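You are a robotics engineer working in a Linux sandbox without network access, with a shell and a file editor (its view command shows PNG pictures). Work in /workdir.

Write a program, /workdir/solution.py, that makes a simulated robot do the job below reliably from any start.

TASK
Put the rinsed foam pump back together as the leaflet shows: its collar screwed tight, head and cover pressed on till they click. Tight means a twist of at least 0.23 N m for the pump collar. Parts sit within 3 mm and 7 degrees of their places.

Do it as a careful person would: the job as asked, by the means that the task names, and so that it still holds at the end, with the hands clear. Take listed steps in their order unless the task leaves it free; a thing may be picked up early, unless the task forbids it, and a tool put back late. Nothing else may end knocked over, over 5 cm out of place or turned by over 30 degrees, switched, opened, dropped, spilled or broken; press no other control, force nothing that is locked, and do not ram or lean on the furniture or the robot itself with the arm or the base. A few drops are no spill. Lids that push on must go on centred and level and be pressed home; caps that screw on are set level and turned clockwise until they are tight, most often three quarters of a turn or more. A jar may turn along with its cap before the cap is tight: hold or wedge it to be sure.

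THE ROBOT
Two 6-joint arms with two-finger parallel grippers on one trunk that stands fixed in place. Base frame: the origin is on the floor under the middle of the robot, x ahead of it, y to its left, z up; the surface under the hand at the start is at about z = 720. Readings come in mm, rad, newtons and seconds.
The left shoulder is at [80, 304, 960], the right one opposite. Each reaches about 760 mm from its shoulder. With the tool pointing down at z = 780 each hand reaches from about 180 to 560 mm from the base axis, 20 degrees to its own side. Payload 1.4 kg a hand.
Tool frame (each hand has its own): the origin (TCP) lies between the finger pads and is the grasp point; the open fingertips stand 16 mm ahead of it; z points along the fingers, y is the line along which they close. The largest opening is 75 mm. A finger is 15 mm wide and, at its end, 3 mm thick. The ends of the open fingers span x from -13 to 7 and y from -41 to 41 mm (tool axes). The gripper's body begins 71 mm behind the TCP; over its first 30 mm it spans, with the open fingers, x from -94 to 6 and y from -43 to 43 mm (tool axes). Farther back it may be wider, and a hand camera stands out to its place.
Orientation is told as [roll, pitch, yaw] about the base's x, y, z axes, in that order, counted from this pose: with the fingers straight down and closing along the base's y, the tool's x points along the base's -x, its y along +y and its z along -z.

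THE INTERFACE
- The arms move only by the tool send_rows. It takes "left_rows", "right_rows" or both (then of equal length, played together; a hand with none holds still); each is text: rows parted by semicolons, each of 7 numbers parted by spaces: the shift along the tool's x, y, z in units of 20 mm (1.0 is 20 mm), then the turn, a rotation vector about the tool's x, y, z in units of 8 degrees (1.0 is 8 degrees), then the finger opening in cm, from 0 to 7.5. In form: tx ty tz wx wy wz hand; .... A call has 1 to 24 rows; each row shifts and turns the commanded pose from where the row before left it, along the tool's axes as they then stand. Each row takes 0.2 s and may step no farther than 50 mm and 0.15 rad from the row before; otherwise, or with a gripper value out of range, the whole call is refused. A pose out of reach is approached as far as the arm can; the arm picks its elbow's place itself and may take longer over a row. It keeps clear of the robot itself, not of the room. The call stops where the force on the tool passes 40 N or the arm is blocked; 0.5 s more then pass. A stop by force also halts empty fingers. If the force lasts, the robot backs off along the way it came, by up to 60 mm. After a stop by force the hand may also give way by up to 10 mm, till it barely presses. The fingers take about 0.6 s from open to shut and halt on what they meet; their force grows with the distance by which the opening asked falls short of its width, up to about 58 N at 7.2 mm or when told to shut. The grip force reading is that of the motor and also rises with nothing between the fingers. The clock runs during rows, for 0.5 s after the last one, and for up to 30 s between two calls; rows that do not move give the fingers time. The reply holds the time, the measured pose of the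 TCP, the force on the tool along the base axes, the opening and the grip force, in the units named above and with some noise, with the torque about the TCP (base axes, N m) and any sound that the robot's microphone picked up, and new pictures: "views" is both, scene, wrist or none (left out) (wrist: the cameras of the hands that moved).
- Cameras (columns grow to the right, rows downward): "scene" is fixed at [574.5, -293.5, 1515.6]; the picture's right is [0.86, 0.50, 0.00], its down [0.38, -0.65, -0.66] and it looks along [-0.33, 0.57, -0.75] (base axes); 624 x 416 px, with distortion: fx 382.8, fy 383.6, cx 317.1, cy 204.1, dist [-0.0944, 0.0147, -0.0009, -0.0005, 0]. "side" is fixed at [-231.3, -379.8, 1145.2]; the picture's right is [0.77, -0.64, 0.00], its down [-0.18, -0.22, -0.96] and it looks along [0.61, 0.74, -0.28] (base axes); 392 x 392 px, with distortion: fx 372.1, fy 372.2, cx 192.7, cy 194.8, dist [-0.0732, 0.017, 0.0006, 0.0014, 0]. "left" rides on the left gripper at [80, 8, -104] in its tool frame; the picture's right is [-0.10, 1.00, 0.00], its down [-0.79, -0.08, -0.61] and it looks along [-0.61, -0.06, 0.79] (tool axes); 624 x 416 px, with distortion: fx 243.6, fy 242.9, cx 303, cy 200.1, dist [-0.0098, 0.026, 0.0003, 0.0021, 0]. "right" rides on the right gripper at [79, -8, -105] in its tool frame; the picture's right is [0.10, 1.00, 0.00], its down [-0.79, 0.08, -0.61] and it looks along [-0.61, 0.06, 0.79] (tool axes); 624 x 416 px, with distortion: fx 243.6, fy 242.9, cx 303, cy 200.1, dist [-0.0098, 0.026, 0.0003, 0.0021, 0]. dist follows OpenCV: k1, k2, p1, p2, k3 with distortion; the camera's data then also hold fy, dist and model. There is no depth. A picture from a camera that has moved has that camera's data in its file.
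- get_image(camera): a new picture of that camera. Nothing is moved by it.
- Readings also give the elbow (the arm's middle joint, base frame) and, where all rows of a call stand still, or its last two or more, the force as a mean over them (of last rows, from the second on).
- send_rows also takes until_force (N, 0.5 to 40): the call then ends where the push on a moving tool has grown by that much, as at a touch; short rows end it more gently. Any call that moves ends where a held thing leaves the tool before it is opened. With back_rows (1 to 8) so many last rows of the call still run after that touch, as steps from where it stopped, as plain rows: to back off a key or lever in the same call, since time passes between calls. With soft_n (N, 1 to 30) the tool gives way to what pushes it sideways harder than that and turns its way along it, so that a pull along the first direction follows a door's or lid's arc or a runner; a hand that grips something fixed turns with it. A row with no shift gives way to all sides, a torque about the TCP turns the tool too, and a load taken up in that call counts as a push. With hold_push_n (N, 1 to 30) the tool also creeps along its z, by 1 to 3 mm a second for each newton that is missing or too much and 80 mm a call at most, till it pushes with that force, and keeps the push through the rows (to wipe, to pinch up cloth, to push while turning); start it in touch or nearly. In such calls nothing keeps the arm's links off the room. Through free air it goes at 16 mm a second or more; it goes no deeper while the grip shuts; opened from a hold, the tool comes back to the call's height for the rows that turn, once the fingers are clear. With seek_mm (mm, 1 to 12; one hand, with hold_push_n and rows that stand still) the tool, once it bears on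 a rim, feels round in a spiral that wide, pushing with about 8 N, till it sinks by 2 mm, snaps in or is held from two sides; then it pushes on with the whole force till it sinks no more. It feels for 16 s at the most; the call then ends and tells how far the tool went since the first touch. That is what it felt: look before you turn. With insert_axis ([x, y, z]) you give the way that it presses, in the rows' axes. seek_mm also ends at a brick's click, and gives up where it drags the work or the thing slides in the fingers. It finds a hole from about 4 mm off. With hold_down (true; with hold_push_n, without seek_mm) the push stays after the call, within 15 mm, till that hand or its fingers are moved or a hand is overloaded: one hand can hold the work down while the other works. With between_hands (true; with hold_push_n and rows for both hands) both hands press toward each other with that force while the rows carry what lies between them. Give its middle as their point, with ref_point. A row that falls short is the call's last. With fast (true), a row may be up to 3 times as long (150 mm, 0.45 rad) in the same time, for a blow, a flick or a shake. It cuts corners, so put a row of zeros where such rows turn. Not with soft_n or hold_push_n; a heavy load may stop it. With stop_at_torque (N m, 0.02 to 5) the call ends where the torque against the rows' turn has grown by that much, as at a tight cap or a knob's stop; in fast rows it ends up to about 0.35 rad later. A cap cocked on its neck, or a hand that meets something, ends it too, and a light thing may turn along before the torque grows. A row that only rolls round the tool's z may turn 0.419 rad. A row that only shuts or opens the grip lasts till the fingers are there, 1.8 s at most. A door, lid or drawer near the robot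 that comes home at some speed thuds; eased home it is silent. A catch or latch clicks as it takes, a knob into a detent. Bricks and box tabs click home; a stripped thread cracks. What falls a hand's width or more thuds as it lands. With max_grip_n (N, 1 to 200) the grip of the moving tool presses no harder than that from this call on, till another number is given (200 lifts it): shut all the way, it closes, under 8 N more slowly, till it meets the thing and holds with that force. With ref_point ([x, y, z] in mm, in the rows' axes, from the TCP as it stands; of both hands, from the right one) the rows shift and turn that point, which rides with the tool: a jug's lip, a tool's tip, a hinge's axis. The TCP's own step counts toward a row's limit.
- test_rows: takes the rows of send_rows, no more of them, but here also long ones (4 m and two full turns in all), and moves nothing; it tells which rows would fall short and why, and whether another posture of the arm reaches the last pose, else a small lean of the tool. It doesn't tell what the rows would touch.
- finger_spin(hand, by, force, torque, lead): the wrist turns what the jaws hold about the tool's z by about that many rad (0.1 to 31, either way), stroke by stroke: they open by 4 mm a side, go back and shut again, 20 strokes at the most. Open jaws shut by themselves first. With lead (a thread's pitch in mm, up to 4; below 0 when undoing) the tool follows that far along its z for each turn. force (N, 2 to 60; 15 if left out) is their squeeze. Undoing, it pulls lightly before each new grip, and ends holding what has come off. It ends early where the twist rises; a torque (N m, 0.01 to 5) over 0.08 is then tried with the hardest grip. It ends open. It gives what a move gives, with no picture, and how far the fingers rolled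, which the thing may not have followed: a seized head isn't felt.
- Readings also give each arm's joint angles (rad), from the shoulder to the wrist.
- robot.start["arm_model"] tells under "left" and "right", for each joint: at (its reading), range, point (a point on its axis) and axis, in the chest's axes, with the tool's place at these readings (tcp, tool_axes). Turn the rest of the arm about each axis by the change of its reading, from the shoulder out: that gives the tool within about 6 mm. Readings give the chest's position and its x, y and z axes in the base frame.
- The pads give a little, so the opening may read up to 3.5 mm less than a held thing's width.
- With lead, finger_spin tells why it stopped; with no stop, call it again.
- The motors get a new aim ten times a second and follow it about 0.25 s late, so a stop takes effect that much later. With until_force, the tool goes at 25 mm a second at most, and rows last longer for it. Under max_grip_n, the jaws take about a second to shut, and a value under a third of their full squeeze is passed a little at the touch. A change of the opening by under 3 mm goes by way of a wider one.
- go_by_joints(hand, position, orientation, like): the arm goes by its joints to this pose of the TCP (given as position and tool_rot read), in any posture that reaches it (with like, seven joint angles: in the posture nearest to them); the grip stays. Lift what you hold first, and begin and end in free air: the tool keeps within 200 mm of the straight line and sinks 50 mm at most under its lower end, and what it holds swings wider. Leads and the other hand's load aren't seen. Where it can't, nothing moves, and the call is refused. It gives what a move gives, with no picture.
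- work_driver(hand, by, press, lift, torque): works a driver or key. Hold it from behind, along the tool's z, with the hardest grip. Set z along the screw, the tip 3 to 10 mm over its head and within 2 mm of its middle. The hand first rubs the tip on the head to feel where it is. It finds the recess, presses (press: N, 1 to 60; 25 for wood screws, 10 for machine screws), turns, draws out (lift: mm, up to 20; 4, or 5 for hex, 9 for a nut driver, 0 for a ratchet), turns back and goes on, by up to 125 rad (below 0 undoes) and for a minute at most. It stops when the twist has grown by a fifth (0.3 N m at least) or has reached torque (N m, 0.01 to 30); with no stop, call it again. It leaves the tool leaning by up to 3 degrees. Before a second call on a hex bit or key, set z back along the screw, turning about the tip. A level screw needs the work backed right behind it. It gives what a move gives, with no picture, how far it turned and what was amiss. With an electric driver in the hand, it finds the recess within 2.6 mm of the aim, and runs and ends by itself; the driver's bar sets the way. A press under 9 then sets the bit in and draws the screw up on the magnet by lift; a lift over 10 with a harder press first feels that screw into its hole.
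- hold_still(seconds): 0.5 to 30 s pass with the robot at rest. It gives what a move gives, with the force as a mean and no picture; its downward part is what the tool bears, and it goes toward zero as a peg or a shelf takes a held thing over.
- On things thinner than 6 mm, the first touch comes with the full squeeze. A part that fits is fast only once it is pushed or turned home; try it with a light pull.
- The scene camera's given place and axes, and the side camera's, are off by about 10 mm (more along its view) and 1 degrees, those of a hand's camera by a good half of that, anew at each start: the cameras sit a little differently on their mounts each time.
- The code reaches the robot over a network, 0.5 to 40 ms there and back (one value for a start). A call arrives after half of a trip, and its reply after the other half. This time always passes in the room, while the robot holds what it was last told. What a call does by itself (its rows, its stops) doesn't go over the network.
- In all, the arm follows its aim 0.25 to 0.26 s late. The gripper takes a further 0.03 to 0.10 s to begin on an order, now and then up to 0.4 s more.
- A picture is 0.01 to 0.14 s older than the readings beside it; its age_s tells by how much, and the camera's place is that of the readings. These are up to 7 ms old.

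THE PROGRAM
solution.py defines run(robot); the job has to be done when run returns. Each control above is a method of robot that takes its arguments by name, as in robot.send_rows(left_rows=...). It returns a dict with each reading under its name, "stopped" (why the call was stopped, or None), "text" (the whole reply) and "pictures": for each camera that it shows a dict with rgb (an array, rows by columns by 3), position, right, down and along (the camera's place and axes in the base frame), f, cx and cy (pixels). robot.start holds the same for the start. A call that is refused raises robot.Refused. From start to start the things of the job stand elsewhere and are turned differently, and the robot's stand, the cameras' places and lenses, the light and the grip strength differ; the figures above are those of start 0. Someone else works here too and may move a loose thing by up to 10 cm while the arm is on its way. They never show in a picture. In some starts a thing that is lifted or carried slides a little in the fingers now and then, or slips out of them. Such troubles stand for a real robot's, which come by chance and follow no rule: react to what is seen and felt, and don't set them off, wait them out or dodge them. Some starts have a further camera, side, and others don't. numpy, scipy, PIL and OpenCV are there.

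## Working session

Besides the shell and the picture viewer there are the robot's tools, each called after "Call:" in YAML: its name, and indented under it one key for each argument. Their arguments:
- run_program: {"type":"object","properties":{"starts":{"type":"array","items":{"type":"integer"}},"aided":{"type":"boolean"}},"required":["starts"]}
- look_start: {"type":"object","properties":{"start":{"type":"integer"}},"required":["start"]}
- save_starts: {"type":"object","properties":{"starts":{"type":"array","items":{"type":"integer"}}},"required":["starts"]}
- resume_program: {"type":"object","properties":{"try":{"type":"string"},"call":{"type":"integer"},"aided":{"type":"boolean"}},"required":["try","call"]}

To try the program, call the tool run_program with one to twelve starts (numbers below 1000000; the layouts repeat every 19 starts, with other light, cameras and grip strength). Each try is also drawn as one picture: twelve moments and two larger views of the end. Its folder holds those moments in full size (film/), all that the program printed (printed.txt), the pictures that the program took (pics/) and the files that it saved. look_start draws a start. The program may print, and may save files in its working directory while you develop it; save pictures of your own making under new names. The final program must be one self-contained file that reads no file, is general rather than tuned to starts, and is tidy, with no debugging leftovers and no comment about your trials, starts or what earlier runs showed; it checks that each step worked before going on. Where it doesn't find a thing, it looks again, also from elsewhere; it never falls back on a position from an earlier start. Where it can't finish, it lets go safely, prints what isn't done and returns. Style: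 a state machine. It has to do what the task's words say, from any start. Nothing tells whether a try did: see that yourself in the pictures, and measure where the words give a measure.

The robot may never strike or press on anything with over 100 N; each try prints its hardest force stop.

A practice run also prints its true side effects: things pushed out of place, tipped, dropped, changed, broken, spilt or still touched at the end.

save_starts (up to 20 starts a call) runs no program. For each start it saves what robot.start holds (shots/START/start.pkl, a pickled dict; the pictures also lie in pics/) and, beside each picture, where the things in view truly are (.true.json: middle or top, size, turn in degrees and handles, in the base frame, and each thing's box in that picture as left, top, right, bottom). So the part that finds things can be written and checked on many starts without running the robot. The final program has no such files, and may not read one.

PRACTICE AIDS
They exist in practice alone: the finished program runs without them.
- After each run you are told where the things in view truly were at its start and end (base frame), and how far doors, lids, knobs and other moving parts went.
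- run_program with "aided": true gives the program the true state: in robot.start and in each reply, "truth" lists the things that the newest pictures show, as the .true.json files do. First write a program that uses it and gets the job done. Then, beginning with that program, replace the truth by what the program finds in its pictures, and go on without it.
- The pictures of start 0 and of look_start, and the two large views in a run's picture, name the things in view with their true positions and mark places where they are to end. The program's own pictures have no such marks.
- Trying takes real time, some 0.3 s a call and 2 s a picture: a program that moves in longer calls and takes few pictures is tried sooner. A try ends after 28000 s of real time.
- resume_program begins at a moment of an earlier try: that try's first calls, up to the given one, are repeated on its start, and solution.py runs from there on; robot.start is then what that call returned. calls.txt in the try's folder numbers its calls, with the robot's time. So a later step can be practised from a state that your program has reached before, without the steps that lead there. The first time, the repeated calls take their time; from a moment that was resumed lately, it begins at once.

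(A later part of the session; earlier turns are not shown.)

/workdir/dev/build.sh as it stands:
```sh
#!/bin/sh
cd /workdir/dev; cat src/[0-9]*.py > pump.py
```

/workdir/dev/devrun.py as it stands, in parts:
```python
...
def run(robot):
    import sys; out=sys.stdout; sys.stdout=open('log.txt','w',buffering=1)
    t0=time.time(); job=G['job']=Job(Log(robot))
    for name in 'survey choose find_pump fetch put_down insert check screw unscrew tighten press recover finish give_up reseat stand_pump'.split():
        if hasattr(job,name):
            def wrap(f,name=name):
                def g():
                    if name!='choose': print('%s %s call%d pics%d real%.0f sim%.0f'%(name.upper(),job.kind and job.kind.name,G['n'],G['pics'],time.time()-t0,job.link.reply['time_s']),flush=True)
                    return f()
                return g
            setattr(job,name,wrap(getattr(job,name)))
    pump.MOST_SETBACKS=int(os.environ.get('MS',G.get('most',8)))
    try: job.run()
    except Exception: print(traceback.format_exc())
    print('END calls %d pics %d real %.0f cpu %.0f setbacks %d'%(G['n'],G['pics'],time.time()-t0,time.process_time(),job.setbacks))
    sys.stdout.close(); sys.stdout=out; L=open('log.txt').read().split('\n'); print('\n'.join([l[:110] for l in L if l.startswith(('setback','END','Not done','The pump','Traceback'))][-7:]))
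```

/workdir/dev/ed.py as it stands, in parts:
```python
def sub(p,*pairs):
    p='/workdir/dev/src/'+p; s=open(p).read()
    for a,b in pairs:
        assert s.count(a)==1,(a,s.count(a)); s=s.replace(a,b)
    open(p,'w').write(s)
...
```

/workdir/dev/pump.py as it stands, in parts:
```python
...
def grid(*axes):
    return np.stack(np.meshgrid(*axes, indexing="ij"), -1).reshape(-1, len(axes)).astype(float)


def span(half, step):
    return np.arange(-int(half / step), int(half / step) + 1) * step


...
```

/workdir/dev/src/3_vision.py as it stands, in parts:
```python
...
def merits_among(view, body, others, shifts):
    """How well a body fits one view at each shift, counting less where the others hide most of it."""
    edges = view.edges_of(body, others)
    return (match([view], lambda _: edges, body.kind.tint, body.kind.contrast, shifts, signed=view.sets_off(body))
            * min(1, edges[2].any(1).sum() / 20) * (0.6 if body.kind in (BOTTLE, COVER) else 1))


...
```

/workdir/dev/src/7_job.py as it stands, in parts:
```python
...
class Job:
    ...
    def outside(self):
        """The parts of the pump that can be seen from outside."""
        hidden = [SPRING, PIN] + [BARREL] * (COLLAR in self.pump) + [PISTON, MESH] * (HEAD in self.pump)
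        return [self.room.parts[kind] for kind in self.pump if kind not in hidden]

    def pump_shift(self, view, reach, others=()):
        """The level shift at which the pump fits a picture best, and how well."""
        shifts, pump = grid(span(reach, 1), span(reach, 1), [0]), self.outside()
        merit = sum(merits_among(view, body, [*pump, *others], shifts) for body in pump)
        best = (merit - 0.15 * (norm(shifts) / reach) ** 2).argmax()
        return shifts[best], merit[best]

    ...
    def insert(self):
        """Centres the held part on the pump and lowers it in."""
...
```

```bash
cd /workdir/dev/src; sed -n 1,290p 7_job.py
```

```text
# ---------------------------------------------------------------- the job

# Survey poses: x, y, z, heading, lean and roll.
SURVEY = {
    "right": [(280, 20, 940, 0.2, 0, 0), (330, 30, 950, 0.9, 0.15, 0.3), (380, 130, 990, 1.1, 0.8, 0),
              (350, -50, 940, 1.9, 0, 0), (420, -50, 940, 0.4, 0.2, 0), (300, -120, 950, 0.7, 0.3, -0.3),
              (260, -100, 940, 0.1, -0.2, 0)],
    "left": [(290, 340, 950, 0, 0, 0), (400, 330, 930, 0.3, 0.1, 0), (420, 200, 930, -0.3, 0.15, 0),
             (330, 200, 930, 0.9, 0, 0), (240, 300, 930, -0.1, -0.25, 0.3), (350, 200, 930, -1.7, 0, 0),
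             (400, 130, 980, -0.5, 0.6, 0), (340, 40, 950, -0.9, 0.2, -0.3), (260, 120, 930, -0.2, -0.2, 0)]}


@dataclass
class Joint:
    """How a part goes onto the pump. Heights are those of its foot over the table.

    Each gate is a height at which it can catch on a rim, the height over its foot at which it would,
    and how closely it has to be centred there.
    """
    receiver: Kind
    hover: float
    gates: tuple
    snaps: bool = False


JOINTS = {BARREL: Joint(BOTTLE, 140, ((36, 82, 0.8),)),
          SPRING: Joint(BARREL, 146, ((126, 0, 2.0),)),
          PIN: Joint(BARREL, 146, ((126, 0, 2.0), (98, 0, 0.8))),
          PISTON: Joint(BARREL, 146, ((126, 0, 0.45),)),
          COLLAR: Joint(PISTON, 172, ((147.7, 0, 2.0), (127.2, 20.5, 0.45))),
          MESH: Joint(PISTON, 166, ((147.7, 0, 0.45),)),
          HEAD: Joint(MESH, 176, ((158, 0, 0.45),), snaps=True),
          COVER: Joint(COLLAR, 184, ((166.4, 0, 1.5), (130, 0, 0.45)), snaps=True)}
ON_THREAD = 112.0
TIGHT = 0.45
MOST_SETBACKS = 40


class Job:
    """The state machine: each state is a method that returns the next one."""

    def __init__(self, robot):
        self.link = Link(robot)
        self.room = Room(np.array(robot.start["chest position"], float))
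        self.arms = [Arm(self.link, self.room, name) for name in ("left", "right")]
        self.arms[0].other, self.arms[1].other = self.arms[::-1]
        self.start_views = [View(robot.start["pictures"][arm.name], arm) for arm in self.arms]
        self.pump, self.last_seen = [], {}
        self.surveyed = self.run_down = self.tight = False
        self.hand = self.goal = self.nozzle = None
        self.setbacks, self.height_error = 0, 0.0

    def run(self):
        state = self.survey
        while state:
            try:
                state = state()
            except Setback as setback:
                print(f"setback: {setback}")
                self.setbacks += 1
                state = self.recover if self.setbacks < MOST_SETBACKS else self.give_up

    @property
    def kind(self):
        """The part whose turn it is."""
        return next((kind for kind in SEAT if kind not in self.pump), None)

    @property
    def spot(self):
        return self.room.parts[BOTTLE].middle[:2]

    def put_pump(self, xy):
        for kind in self.pump:
            self.room.parts[kind] = standing(kind, xy, ON_THREAD if kind is COLLAR and not self.run_down else SEAT[kind])

    # ------------------------------------------------------------ finding things

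    def survey(self):
        """Looks over the table, calibrates the arms by what they saw, and maps the room."""
        views = list(self.start_views)
        for arm in self.arms:
            arm.grip(0)
        for arm in self.arms[::-1]:
            arm.other.park()
            for *place, heading, lean, roll in SURVEY[arm.name]:
                arm.travel(np.array(place) + 8 * self.setbacks * UP, facing(heading + 0.1 * self.setbacks, lean, roll))
                views += self.link.look(arm)
        bearings = agreeing([bearing(view, body) for view in views for body in coloured_parts(view)], 45)
        if len({kind for _, kind, _, _ in bearings} | {PIN}) < 3 or all(b[1] is not PIN for b in bearings):
            raise Setback("too few parts were seen")
        room = self.room
        room.parts = {kind: as_laid_out(kind, xy) for kind, xy in adjust(self.arms, bearings).items()}
        for view in views:
            view.place(np.zeros(3))
        room.blocks.update(holder=find_holder(views, room.parts[PIN]), leaflet=find_leaflet(views), wall=find_wall(views),
                           housings=find_housings(views, min(body.middle[1] for body in room.parts.values())))
        for kind in (BOTTLE, BARREL, COLLAR, PISTON, MESH, HEAD, COVER, SPRING):
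            if kind not in room.parts and (body := search(views, room, kind, WORK_AREA)):
                room.parts[kind] = body
        self.survey_views, self.surveyed = views, True
        return self.choose

    def look_at(self, target, earlier=(), rises=(0.7, 1.0), distances=(190, 240), without=()):
        """A picture of a place, from another side than the earlier ones."""
        options = []
        for arm in (arm for arm in self.arms if not arm.load):
            merits, tcps, rots, sights = viewpoints(arm, target, rises, distances, without)
            for view in earlier:
                if view.shows(target) and norm(target - view.eye) < 330:
                    merits = merits - 3 * np.maximum(sights @ unit(target - view.eye) - 0.5, 0)
            if len(merits):
                options.append((merits.max() - 0.3 * (arm is not self.hand), arm, tcps[merits.argmax()], rots[merits.argmax()]))
        if not options:
            return []
        _, arm, tcp, rot = max(options, key=lambda option: option[0])
        self.make_way(arm)
        arm.travel(tcp, rot)
        return self.link.look(arm)

    def make_way(self, arm):
        self.hand = arm
        arm.other.park()

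    def study(self, body):
        """Looks at a part closely from two sides and finds it anew in those pictures."""
        views = []
        for _ in range(2):
            views += self.look_at(np.r_[body.middle[:2], max(body.middle[2], TABLE + 12)], views, without=(body.kind,))
        return search(views, self.room, body.kind, around(body.middle, 40 + body.kind.height / 2)), views

    def hunt(self, kind):
        """Looks for a part where it is likeliest and has been looked for least, till it is found."""
        (x0, y0), (x1, y1) = WORK_AREA
        places = grid(np.arange(x0 + 10, x1, 20), np.arange(y0 + 10, y1, 20), [TABLE + 14])
        places = places[self.room.distance(places, ("table",)) > 3]
        near = self.last_seen.get(kind)
        hope = np.ones(len(places)) if near is None else 0.03 + np.exp(-(norm(places[:, :2] - near[:2]) / 110) ** 2)
        views, counted = [], self.survey_views if near is None else []
        for _ in range(16):
            for view in counted:
                seen = view.shows(places) & (norm(places - view.eye) < 380) & self.room.in_sight(view.eye, places)
                hope[seen] *= 0.3
            target = places[((cdist(places, places) < 50) @ hope * hope).argmax()]
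            counted = self.look_at(target, views)
            views += counted
            hope[norm(places - target) < 30] *= 0.5
            body = search(views, self.room, kind, around(target, 170)) if counted else None
            if body:
                body, counted = self.study(body)
                views += counted
                if body:
                    self.room.parts[kind] = body
                    return body
        self.setbacks += MOST_SETBACKS // 4
        raise Setback(f"the {kind.name} is nowhere to be seen")

    def lose(self, kind, why):
        self.last_seen[kind] = self.room.parts.pop(kind).middle
        raise Setback(f"the {kind.name} {why}")

    def outside(self):
        """The parts of the pump that can be seen from outside."""
        hidden = [SPRING, PIN] + [BARREL] * (COLLAR in self.pump) + [PISTON, MESH] * (HEAD in self.pump)
        return [self.room.parts[kind] for kind in self.pump if kind not in hidden]

    def pump_shift(self, view, reach, others=()):
        """The level shift at which the pump fits a picture best, and how well."""
        shifts, pump = grid(span(reach, 1), span(reach, 1), [0]), self.outside()
        merit = sum(merits_among(view, body, [*pump, *others], shifts) for body in pump)
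        best = (merit - 0.15 * (norm(shifts) / reach) ** 2).argmax()
        return shifts[best], merit[best]

    def compare(self, arm, extra, spread, reach):
        """The pump's outside and one more body, measured by both cameras, at the places that this arm reckons with.

        The pump may be reach mm off, and the other body by about spread (in x, y, z and rad).
        """
        own, side = self.link.look(arm, arm.other)
        shift, own_merit = self.pump_shift(own, reach, [extra])
        self.put_pump(self.spot + shift[:2])
        if not arm.load:
            extra = extra.moved(shift)
        pump = [body for body in self.outside() if body.kind is not extra.kind]
        side.place(arm.other.offset)
        side.mask()
        steps = span(reach + 4, 1)
        shifts = grid(steps, steps, [0]) @ frame(unit(extra.middle - side.eye)).T
        pump_merit = sum(merits_among(side, body, pump + [extra], shifts) for body in pump)
        extra_merit = merits_among(side, extra, pump, shifts).reshape(len(steps), -1).astype(np.float32)
        extra_merit = cv2.dilate(extra_merit, np.ones((7, 7))) + cv2.dilate(extra_merit, np.ones((15, 15)))
        best = (pump_merit + extra_merit.ravel() / 2 - 0.15 * (norm(shifts) / reach) ** 2).argmax()
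        if own_merit + pump_merit[best] < 0.35:
            self.lose(BOTTLE, "is not where it was")
        side.place(side.shift - shifts[best])
        side.mask()
        shifts = grid(*(span(3 * s, max(1, s / 2)) for s in spread[:3]))
        merit = sum(merits_among(view, extra, pump, shifts) for view in (own, side))
        extra = replace(extra, middle=extra.middle + shifts[(merit - 0.01 * norm(shifts / spread[:3]) ** 2).argmax()])
        bodies = fit([own, side], pump + [extra], [(1, 1, 0.5, 0.003)] * len(pump) + [spread], [own, side], (3, 2, 1.5, 1.5))
        bodies = {body.kind: body.moved(-own.shift) for body in bodies}
        trace("compare", own, side, bodies)
        arm.other.offset = side.shift - own.shift
        self.put_pump(np.mean([bodies[body.kind].middle[:2] for body in pump], 0))
        self.height_error = own.shift[2]
        return bodies

    # ------------------------------------------------------------ fetching a part

    def choose(self):
        """Decides on the next step of the leaflet."""
        if self.pump and BOTTLE not in self.room.parts:
            return self.find_pump
        if COLLAR in self.pump and not self.tight:
            return self.tighten if self.run_down else self.screw
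        kind = self.kind
        if kind is None:
            return self.finish
        body = self.room.parts.get(kind) or self.hunt(kind)
        if kind is BOTTLE and body.upright and self.stands_well(body):
            self.pump = [BOTTLE]
            return self.choose
        if not body.upright:
            seen, _ = self.study(body)
            if seen is None:
                self.lose(kind, "is not where it seemed to be")
            self.room.parts[kind] = seen
        return self.fetch

    def stands_well(self, bottle):
        xy = bottle.middle[:2]
        return (spot_merit(self.room, BOTTLE, xy[None])[0] > min(next(free_spots(self.room, BOTTLE, 1))[0] - 0.8, 0.5)
                and len(stroke_range(self.arms[0], xy)) > 35)

    def find_pump(self):
        for kind in self.pump:
            self.room.parts.pop(kind, None)
        hand = self.hand
        self.put_pump(self.hunt(BOTTLE).middle[:2])
        self.hand = hand
        return self.recover

    def fetch(self):
        """Picks the next part in a grip that leads to its seat or, failing that, to a better place."""
        kind = self.kind
        body, merit, grip, seat, rise = self.room.parts[kind], -np.inf, None, None, 60
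        if kind is not BOTTLE:
            seat, rise = standing(kind, self.spot, SEAT[kind]), JOINTS[kind].hover - SEAT[kind]
            merit, grip, _ = best_grip(self.arms, body, [kind.pinch], [(0, seat)], rise, self.nozzle)
        self.goal = None
        if merit < 1.5:
            _, other, self.goal = best_grip(self.arms, body, kind.pinches, waysides(self.arms, body, seat, rise), 60)
            grip = other or grip
        if grip is None:
            self.lose(kind, "cannot be gripped where it seems to be")
        self.pick(grip)
        return self.put_down if self.goal else self.insert

    def pick(self, grip):
        arm, kind, planned = grip.arm, grip.body.kind, grip.body.middle
        self.make_way(arm)
        arm.grip(grip.opening)
        arm.travel(grip.tcp - APPROACH * grip.rot[:, 2], grip.rot)
        for back, reach in ((14, 16), (0, 7)):
            view, = self.link.look(arm)
            seen = refine([view], best_shift([view], grip.body, grid(span(reach, 1), span(reach, 1), [0])))
            trace("pick", view, seen, grip.body)
            if seen.score < 0.3:
                self.lose(kind, "is not where it was")
            self.room.parts[kind] = seen
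            if kind is HEAD and seen.upright and back:
                self.nozzle = find_nozzle(view, seen)
                if abs(self.nozzle @ grip.rot[:, 1]) > 0.7:
                    raise Setback("the head's nozzle would be between the fingers")
            if norm(seen.middle - planned) > 14:
                raise Setback(f"the {kind.name} has moved")
            grip = grip.on(seen)
            tcp = grip.tcp - back * grip.rot[:, 2]
            if not arm.line(tcp, grip.rot, step=8, until_force=12):
                raise Setback(f"a finger met something at the {kind.name}")
            arm.settle(tcp, grip.rot, 0.7)
        out = way_out(self.room, seen)
        arm.grip(0, kind.squeeze)
        trace("gap", arm.gap, grip.width)
        if not (max(grip.width - 4.5, 1) < arm.gap < grip.width + 5):
            arm.grip(grip.opening)
            self.lose(kind, "is not between the fingers")
        arm.take([self.room.parts.pop(kind)])
        arm.load = [centred(arm.load[0], grip.pinch)]
        if out.any():
            arm.line(arm.pose()[0] + out, grip.rot, step=6)
```

```bash
cd /workdir/dev/src; sed -n 291,600p 7_job.py
```

```text
        arm.line(arm.pose()[0] + 50 * UP, grip.rot, step=12)

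    def release(self, arm, rise=45):
        """Opens the fingers and lifts them clear."""
        arm.load = []
        arm.grip(arm.gap + (7 if arm.gap < 14 else 14))
        tcp, rot = arm.pose()
        arm.line(tcp + 14 * UP, rot, step=5)
        arm.line(tcp + rise * UP, rot)

    def put_down(self):
        """Sets the held part on the table."""
        arm, goal = self.hand, self.goal
        merits, tcps, rots = placings(arm, arm.load[0], arm.gap, goal, 60)
        if merits.max() == -np.inf:
            raise Setback(f"the {goal.kind.name} cannot be set down there")
        tcp, rot = tcps[merits.argmax()], rots[merits.argmax()]
        arm.travel(tcp + 50 * UP, rot)
        arm.line(tcp + 12 * UP, rot, step=10)
        self.lower(arm, tcp - 12 * UP, rot, 3.5, step=3)
        self.room.parts[goal.kind] = replace(goal, middle=np.r_[arm.held()[0].middle[:2], goal.middle[2]])
        self.release(arm)
        view, = self.link.look(arm)
        seen = refine([view], best_shift([view], self.room.parts[goal.kind], grid(span(8, 1), span(8, 1), [0])))
        if seen.score < 0.3:
            self.lose(goal.kind, "did not stay as it was put")
        self.room.parts[goal.kind] = seen
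        if goal.kind is BOTTLE and goal.upright:
            self.pump = self.pump or [BOTTLE]
        return self.choose

    # ------------------------------------------------------------ putting it together

    def lower(self, arm, tcp, rot, push, step=3.0):
        """Goes straight down to tcp in steps, till the push on the tool has grown by push newtons."""
        for _ in range(int((arm.pose()[0] - tcp)[2] / step * 1.3) + 5):
            left = (arm.pose()[0] - tcp)[2]
            if left < 0.7 or arm.read("ft_force")[2] > push:
                break
            arm.line(tcp + UP * max(left - step, 0), rot, step=5)

    def aim(self, arm, reach):
        """Measures the held part against the pump. Gives the point of the table under the receiving
        mouth, and the tool axes that hold the part upright."""
        kind = arm.load[0].kind
        bodies = self.compare(arm, arm.held()[0], (2.5, 2.5, 2.5, 0.04), reach)
        held, receiver = bodies[kind], bodies[JOINTS[kind].receiver]
        trace("aim", held, receiver, bodies)
        if held.score < 0.25:
            raise Setback(f"the {kind.name} is not seen in the fingers")
        arm.take([held])
        top = receiver.kind.height
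        return receiver.at(top) - (SEAT[receiver.kind] + top) * UP, swing_onto(held.axis, UP) @ arm.pose()[1]

    @staticmethod
    def carry(arm, origin, rot, level, **options):
        """Brings the held part's foot to level over origin."""
        tcp = origin + level * UP - rot @ arm.load[0].at(0)
        if not arm.line(tcp, rot, step=8, until_force=12, **options):
            raise Setback(f"the {arm.load[0].kind.name} met something")
        arm.settle(tcp, rot, 1.5)

    @staticmethod
    def steer(arm, origin, gate, floor):
        """Edges the held part down to floor, passing the gate only when centred. False where it catches."""
        level, tip, within = gate
        tries = stalls = 0
        while stalls < 4:
            miss = origin + (level + tip) * UP - arm.held()[0].at(tip)
            if miss[2] > level - floor:
                return True
            sink = 1.8
            if miss[2] < -0.2 and norm(miss[:2]) > within and tries < 8:
                sink, tries = np.clip(-miss[2] - 1.2, -0.5, sink), tries + (miss[2] > -2.5)
            before = arm.pose()[0][2]
            arm.nudge(np.r_[0.8 * miss[:2], -sink])
            stalls = stalls + 1 if sink > 1.5 and before - arm.pose()[0][2] < 0.7 else max(stalls - 1, 0)
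            trace("steer", miss, sink, arm.read("ft_force")[2])
            if arm.read("ft_force")[2] > 9:
                break
        return False

    def insert(self):
        """Centres the held part on the pump and lowers it in."""
        arm = self.hand
        kind, joint = self.kind, JOINTS[self.kind]
        seat = ON_THREAD - 1 if kind is COLLAR else SEAT[kind]
        mouth = np.r_[self.spot, TABLE + SEAT[joint.receiver] + joint.receiver.height]
        (last, rot), watch = plan_insertion(arm, standing(kind, self.spot, seat), joint.hover - seat, mouth)
        foot = (last + rot @ arm.load[0].at(0))[2] - TABLE
        arm.travel(last + (joint.hover - foot) * UP, rot)
        arm.other.grip(75)
        arm.other.travel(*watch)
        origin, rot = self.aim(arm, 13)
        if angle_between(arm.held()[0].axis, UP) > 0.08 or kind is BARREL:
            self.carry(arm, origin, rot, joint.hover - 8)
            origin, rot = self.aim(arm, 6)
        for gate in joint.gates:
            if gate[0] < foot:
                break
            for attempt in range(8):
                self.carry(arm, origin, rot, gate[0] + 5)
                if attempt or gate[0] + gate[1] > 110:
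                    origin, rot = self.aim(arm, 4)
                probe = 0.7 * about(2, 2.4 * attempt)[:, 0] * (attempt > 1)
                if self.steer(arm, origin + probe, gate, max(gate[0] - 2.5, foot)):
                    break
                print(kind.name, "caught")
            else:
                raise Setback(f"the {kind.name} does not go in")
        self.link.snaps = 0
        if foot > seat + 3:
            self.carry(arm, origin, rot, foot + 4)
            self.steer(arm, origin, (foot + 1, 0, 0.5), foot + 1)
        else:
            tcp = origin + seat * UP - rot @ arm.load[0].at(0)
            self.lower(arm, tcp + 8 * UP, rot, 5, step=8)
            self.lower(arm, tcp - (14 if joint.snaps else 1) * UP, rot, 14 if joint.snaps else 5)
            trace("reached", (arm.held()[0].at(0) - origin)[2], seat, self.link.snaps, arm.read("ft_force"))
            arm.nudge(UP * np.clip(arm.read("ft_force")[2] - 2, 0, 9) * 0.7)
        self.release(arm)
        self.room.parts[kind] = standing(kind, self.spot, seat)
        arm.error[11] += 0.7 * self.height_error
        return self.check

    def check(self):
        """Sees whether the part just let go sits as it should."""
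        kind, arm = self.kind, self.hand
        expected = self.room.parts.pop(kind)
        bodies = self.compare(arm, expected, (1, 1, 3, 0.03), 6)
        trace("check", bodies[kind], bodies)
        self.pump.append(kind)
        self.put_pump(self.spot)
        return self.choose

    def grip_collar(self, arm, yaw, squeeze, lean=0.0):
        """Takes the pump's collar from straight above."""
        tcp, rot = collar_poses(self.spot, yaw, 0, lean)
        arm.grip(72)
        arm.travel(tcp + 40 * UP, rot)
        view, = self.link.look(arm)
        shift, score = self.pump_shift(view, 15)
        if score < 0.2:
            self.lose(BOTTLE, "is not where it was")
        collar, = fit([view], [self.room.parts[COLLAR].moved(shift)], [(3, 3, 2, 0.002)], reaches=(3, 2, 1.5))
        self.put_pump(collar.middle)
        tcp, rot = collar_poses(self.spot, yaw, 0, lean)
        if not arm.line(tcp, rot, step=8, until_force=12):
            raise Setback("a finger met the pump")
        arm.settle(tcp, rot)
        arm.grip(0, squeeze)
        if abs(arm.gap - 2 * COLLAR.radius) > 4:
            raise Setback("the collar is not between the fingers")

    def spin(self, arm, yaws, push):
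        """Turns the gripped collar through the yaws while pressing the pump on the table."""
        xy = self.spot
        for part in np.array_split(yaws[2::2], max(1, len(yaws) // 14)):
            tcps, rots = collar_poses(xy, part)
            tcps = np.c_[np.linspace(arm.pose()[0][:2], xy, len(part) + 1)[1:], np.full(len(part), arm.pose()[0][2])]
            arm.play(*forward(arm.base, arm.solve(tcps, rots))[:2], hold_push_n=push)
        self.put_pump(arm.pose()[0])
        self.release(arm, 40)

    def collar_height(self, arm):
        """How far the collar's foot is over its seat."""
        target = np.r_[self.spot, TABLE + 125]
        merits, tcps, rots, _ = viewpoints(arm.other, target, (0.2, 0.4), (170, 215), SEAT)
        merits[arm.other.clearance(arm.other.solve(tcps, rots), 75.0, beside=arm.balls(arm.joints())) < 15] = -np.inf
        arm.other.grip(75)
        arm.other.travel(tcps[merits.argmax()], rots[merits.argmax()])
        bodies = self.compare(arm, self.room.parts[COLLAR], (1, 1, 3, 0.03), 13)
        trace("check", bodies[COLLAR], bodies)

    def screw(self):
        """Runs the collar down its thread while the bottle stands on the table."""
        arm = self.arms[0]
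        self.make_way(arm)
        turned = 0.0
        while turned < 11:
            yaws = stroke_range(arm, self.spot)
            if len(yaws) < 10:
                raise Setback("there is no room to turn the collar")
            self.grip_collar(arm, yaws[0], 35)
            self.spin(arm, yaws, 8)
            turned += yaws[0] - yaws[-1]
        self.run_down = True
        self.put_pump(self.spot)
        self.collar_height(arm)
        return self.choose

    def tighten(self):
        """Lifts the pump by its collar, holds the bottle with the other hand, and twists."""
        arm = self.arms[0]
        holder = arm.other
        self.make_way(arm)
        _, hold = plan_hold(arm, self.spot)
        if hold is None:
            raise Setback("there is no room to hold the bottle")
        self.grip_collar(arm, hold.yaw, 58, hold.lean)
        down, rot = arm.pose()
        holder.grip(75)
        arm.take([self.room.parts.pop(kind) for kind in (COLLAR, BOTTLE, BARREL, SPRING, PIN, PISTON)])
        arm.line(down + hold.lift * UP, rot, step=12)
        arm.travel(*collar_poses(hold.xy, hold.yaw, hold.lift, hold.lean))
        tcp = np.r_[hold.xy, TABLE + hold.lift + HOLD_HEIGHT] - 4 * hold.rot[:, 2]
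        holder.travel(tcp - (HOLD_APPROACH - 4) * hold.rot[:, 2], hold.rot)
        view, = self.link.look(holder)
        bottle = best_shift([view], arm.held()[1], grid(span(14, 1), span(14, 1), [0]) @ view.axes.T)
        trace("hold", view, bottle, arm.held()[1])
        tcp = bottle.at(HOLD_HEIGHT) - 4 * hold.rot[:, 2]
        if not holder.line(tcp, hold.rot, step=8, until_force=12):
            raise Setback("a finger met the bottle")
        holder.settle(tcp, hold.rot)
        holder.grip(0, 50)
        if abs(holder.gap - 2 * BOTTLE.radius) > 4:
            raise Setback("the bottle is not between the fingers")
        rest = arm.read("ft_torque")[2] - holder.read("ft_torque")[2]
        for _ in range(int(HOLD_TURN / 0.03)):
            arm.twist(-0.03)
            twist = (arm.read("ft_torque")[2] - holder.read("ft_torque")[2] - rest) / 2
            trace("twist", twist, arm, holder)
            if twist > TIGHT:
                self.tight = True
                break
        arm.twist(0.1)
        holder.grip(75)
        holder.line(tcp - HOLD_APPROACH * hold.rot[:, 2], hold.rot, step=10)
        holder.park()
        rot = swing_onto(arm.held()[0].axis, UP) @ arm.pose()[1]
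        arm.travel(down + 45 * UP, rot)
        arm.line(down + 10 * UP, rot, step=10)
        self.lower(arm, down - 12 * UP, rot, 3.5, step=3)
        self.put_pump(arm.held()[0].middle)
        self.release(arm)
        return self.choose

    # ------------------------------------------------------------ the end, and mishaps

    def recover(self):
        for arm in self.arms:
            if arm.load and not arm.holds():
                self.last_seen[arm.load[0].kind] = arm.held()[0].middle
                arm.load = []
            if not arm.load and arm.clearance(arm.joints()[None])[0] < 15:
                tcp, rot = arm.pose()
                arm.grip(arm.gap + 14)
                arm.line(tcp - 45 * rot[:, 2], rot, step=8)
        if not self.surveyed:
            return self.survey
        if self.pump and BOTTLE not in self.room.parts:
            return self.find_pump
        if self.hand and self.hand.load:
            return self.put_down if self.goal else self.insert
        return self.choose

    def finish(self):
        for arm in self.arms:
            arm.park()
        print("The pump is assembled.")

    def give_up(self):
        print("Not done:", ", ".join(kind.name for kind in SEAT if kind not in self.pump))


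def centred(body, height):
    """A part in tool axes once the fingers have closed on it: it lies in their middle plane."""
    pinch = body.at(height) * [1, 0, 1]
    axis = unit(body.axis * [1, 0, 1])
    return Body(body.kind, pinch - axis * (height - body.kind.height / 2), axis)


def find_nozzle(view, head):
    ways = about(2, circle(36))[:, :, 0]
    dark = sum(sample(view.channel(HEAD.tint, 0.7), view.project(head.at(h) + 18 * ways)) for h in (24, 27))
    return ways[np.argmax(dark + np.roll(dark, 1) + np.roll(dark, -1))]


def trace(*what):
    pass


def run(robot):
    Job(robot).run()
```

```bash
cd /workdir; ls runs | tail -12; tail -n 45 runs/028_start2/log.txt | cut -c1-170; cat dev/ed.py dev/t_cmp.py dev/dumps.py dev/ov.py; nproc; free -g
```

```text
025_start13
026_start13
027_start17
028_start17
028_start2
029_start17
029_start2
029_start21
029_start43
030_start17
030_start2
031_start2
def sub(p,*pairs):
    p='/workdir/dev/src/'+p; s=open(p).read()
    for a,b in pairs:
        assert s.count(a)==1,(a,s.count(a)); s=s.replace(a,b)
    open(p,'w').write(s)
def between(p,a,b,new):
    p='/workdir/dev/src/'+p; s=open(p).read(); assert s.count(a)==1,(a,s.count(a)); i=s.index(a); j=s.index(b,i); open(p,'w').write(s[:i]+new+s[j:])
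from dumps import *; import devrun,time
ims=[]; labels=[]
def tr(what,*a):
    if what=='compare':
        own,side,bodies=a; bs=[b.moved(own.shift) for b in bodies.values()]; ims.extend([devrun.overlay(own,bs),devrun.overlay(side,bs)]); labels.extend([d['name']]*2)
pump.trace=tr
for arg in sys.argv[1:]:
  run,ks=arg.split(':')
  for k in ks.split(','):
    job,d=load(run,int(k)); arm=job.hand; t0=time.time()
    try:
        b=job.compare(arm,arm.held()[0],(2.5,2.5,2.5,0.04),13) if arm.load else job.compare(arm,standing(d['seen'][-1].kind,job.spot,SEAT[d['seen'][-1].kind]),(1,1,3,0.03),13)
    except Setback as e: print(d['name'],e); continue
    held=list(b.values())[-1]; rec=b[JOINTS[held.kind].receiver]; o=rec.at(rec.kind.height)-(SEAT[rec.kind]+rec.kind.height)*UP; T=d['T']; t=T.get(held.kind.name)
    print(d['name'],'foot%.1f d%s tilt%.1f lift%.1f off%s'%((held.at(0)-o)[2],(o-held.middle)[:2],np.degrees(angle_between(held.axis,UP)),job.height_error,arm.other.offset),' '.join('%s%.2f'%(k.name[:3],x.score) for k,x in b.items()),t and 'T foot%.0f d%s tilt%s'%(t['centre'][2]-720-held.kind.height/2,np.subtract(T['bottle']['centre'],t['centre'])[:2],t['tilt']),'t%.1f'%(time.time()-t0))
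mont(ims,'/tmp/m.png',4,1,labels)
import sys,glob,pickle; sys.path.insert(0,'/workdir/dev')
import pump; from pump import *; from mont import mont
np.set_printoptions(suppress=True,linewidth=200,precision=1)
K={k.name:k for k in SEAT}
def B(t): return Body(K[t[0]],*t[1:])
class Still:
    class Refused(Exception): pass
    def __init__(s,r): s.start=r
    def send_rows(s,**kw): return s.start
def load(run,k):
    f=glob.glob('/workdir/runs/%s/ov/%03d_*.pkl'%(run,k))[0] if isinstance(k,int) else k
    d=pickle.load(open(f,'rb')); r=d['reply']
    for p in r['pictures'].values(): p['rgb']=cv2.imdecode(p['rgb'],1)
    job=Job.__new__(Job); job.link=Link(Still(r)); job.room=room=Room(np.array(r['chest position'],float)); room.blocks=d['blocks']; room.parts={K[t[0]]:B(t) for t in d['parts']}
    job.arms=[]
    for name,(e,eye,ax,ld) in zip(('left','right'),d['arms']):
        a=Arm.__new__(Arm); a.link,a.room,a.name=job.link,room,name; a.side=1 if name=='left' else -1; a.base=np.array(r['chest position'])+[60,300*a.side,0]
        a.offset=d.get("offsets",np.zeros((2,3)))[int(name=="right")]; a.error,a.eye,a.eye_axes,a.load,a.barred,a.opening,a.held_gap=e,eye,ax,[B(t) for t in ld],[],0,0; job.arms.append(a)
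    job.arms[0].other,job.arms[1].other=job.arms[::-1]; job.pump=[K[n] for n in d['pump']]; job.run_down=d.get('run_down',False); job.hand=job.arms[d['hand']=='right']
    d['seen']=[B(t) for t in d['seen']]; d['was']=[B(t) for t in d.get('was',[])]; d['name']=f.split('/')[-1][:-4]
    return job,d
def views(job,d):
    vs=[View(job.link.reply['pictures'][a.name],a) for a in (job.hand,job.hand.other) if a.name in job.link.reply['pictures']]
    for v,s in zip(vs,d.get('shifts',())): v.place(s); v.mask()
    return vs
def upright_crop(v,body,lo,hi,half=36,sc=7):
    ex=unit(np.cross(body.axis,v.eye-body.middle)); xs=np.arange(-half,half,1/sc); hs=np.arange(hi,lo,-1/sc)
    u=v.project(body.at(0)+hs[:,None,None]*body.axis+xs[None,:,None]*ex).astype(np.float32)
    im=cv2.remap(v.rgb,u,None,cv2.INTER_CUBIC); im=(255*np.clip(im*0.6,0,1)**0.8).astype(np.uint8)[:,:,::-1].copy()
    for h in range(int(lo),int(hi)):
        if h%5==0: r=int((hi-h)*sc); cv2.line(im,(0,r),(10,r),(0,0,255)); h%10 or cv2.putText(im,str(h),(12,r+4),0,0.4,(0,0,255))
    for x in range(-half+half%5,half,5): c=int((x+half)*sc); cv2.line(im,(c,0),(c,12 if x%10==0 else 6),(0,0,255))
    return im
import sys,glob,cv2; sys.path.insert(0,'/workdir/dev'); from mont import mont
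import numpy as np
run=glob.glob('/workdir/runs/%s'%sys.argv[1])[0]; ims=[];labels=[]
for k in sys.argv[2:]:
    for f in sorted(glob.glob('%s/ov/%03d_*.jpg'%(run,int(k)))):
        im=cv2.imread(f)
        for j in range(im.shape[1]//420): ims.append(im[:,j*420:(j+1)*420]); labels.append(f.split('/')[-1][:-4])
mont(ims,'/tmp/m.png',4,1,labels)
2
               total        used        free      shared  buff/cache   available
Mem:               3           0           3           0           0           3
Swap:              0           0           0tail: cannot open 'runs/028_start2/log.txt' for reading: No such file or directory
```

```bash
cd /workdir/dev; python3 - <<'E'
from ed import *
sub('7_job.py',
("""    def pump_shift(self, view, reach, others=()):
        \"\"\"The level shift at which the pump fits a picture best, and how well.\"\"\"
        shifts, pump = grid(span(reach, 1), span(reach, 1), [0]), self.outside()
        merit = sum(merits_among(view, body, [*pump, *others], shifts) for body in pump)
""","""    def pump_shift(self, view, reach, added=(), before=()):
        \"\"\"The level shift at which the pump, with the added parts, fits a picture best, and how well.\"\"\"
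        shifts, pump = grid(span(reach, 1), span(reach, 1), [0]), [*self.outside(), *added]
        merit = sum(merits_among(view, body, [*pump, *before], shifts) for body in pump)
"""),
("self.pump_shift(own, reach, [extra])","self.pump_shift(own, reach, **{\"before\" if arm.load else \"added\": [extra]})"))
E
sh build.sh; ls /workdir/runs/028_start2 | head; python3 t_cmp.py 028_start2:11 028_start17:7
cat > /workdir/solution.py <<'E'
import sys; sys.path.insert(0,'/workdir/dev')
from devrun import run
E
sed -i "s/print('END calls %d pics %d real %.0f cpu %.0f setbacks %d'%(G\['n'\],G\['pics'\],time.time()-t0,time.process_time(),job.setbacks))/import resource; print('END calls %d pics %d real %.0f cpu %.0f setbacks %d MB %d'%(G['n'],G['pics'],time.time()-t0,time.process_time(),job.setbacks,resource.getrusage(0).ru_maxrss\/1000))/" devrun.py; grep -n "END calls" devrun.py
```

```text
calls.txt
film
film.png
ov
pics
printed.txt
solution.py
011_cmp_barrel foot10.8 d[-0.8 -0.2] tilt0.3 lift-3.4 off[-1.4  0.3  2.8] bot0.79 bar0.91 T foot12 d[0. 0.] tilt0 t0.5
007_cmp_barrel foot131.5 d[-0.7 -4.7] tilt1.3 lift-1.4 off[-3.9  2.8  7.1] bot0.43 bar0.86 T foot122 d[-1.  0.] tilt2 t0.5
70:    import resource; print('END calls %d pics %d real %.0f cpu %.0f setbacks %d MB %d'%(G['n'],G['pics'],time.time()-t0,time.process_time(),job.setbacks,resource.getrusage(0).ru_maxrss/1000))
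```

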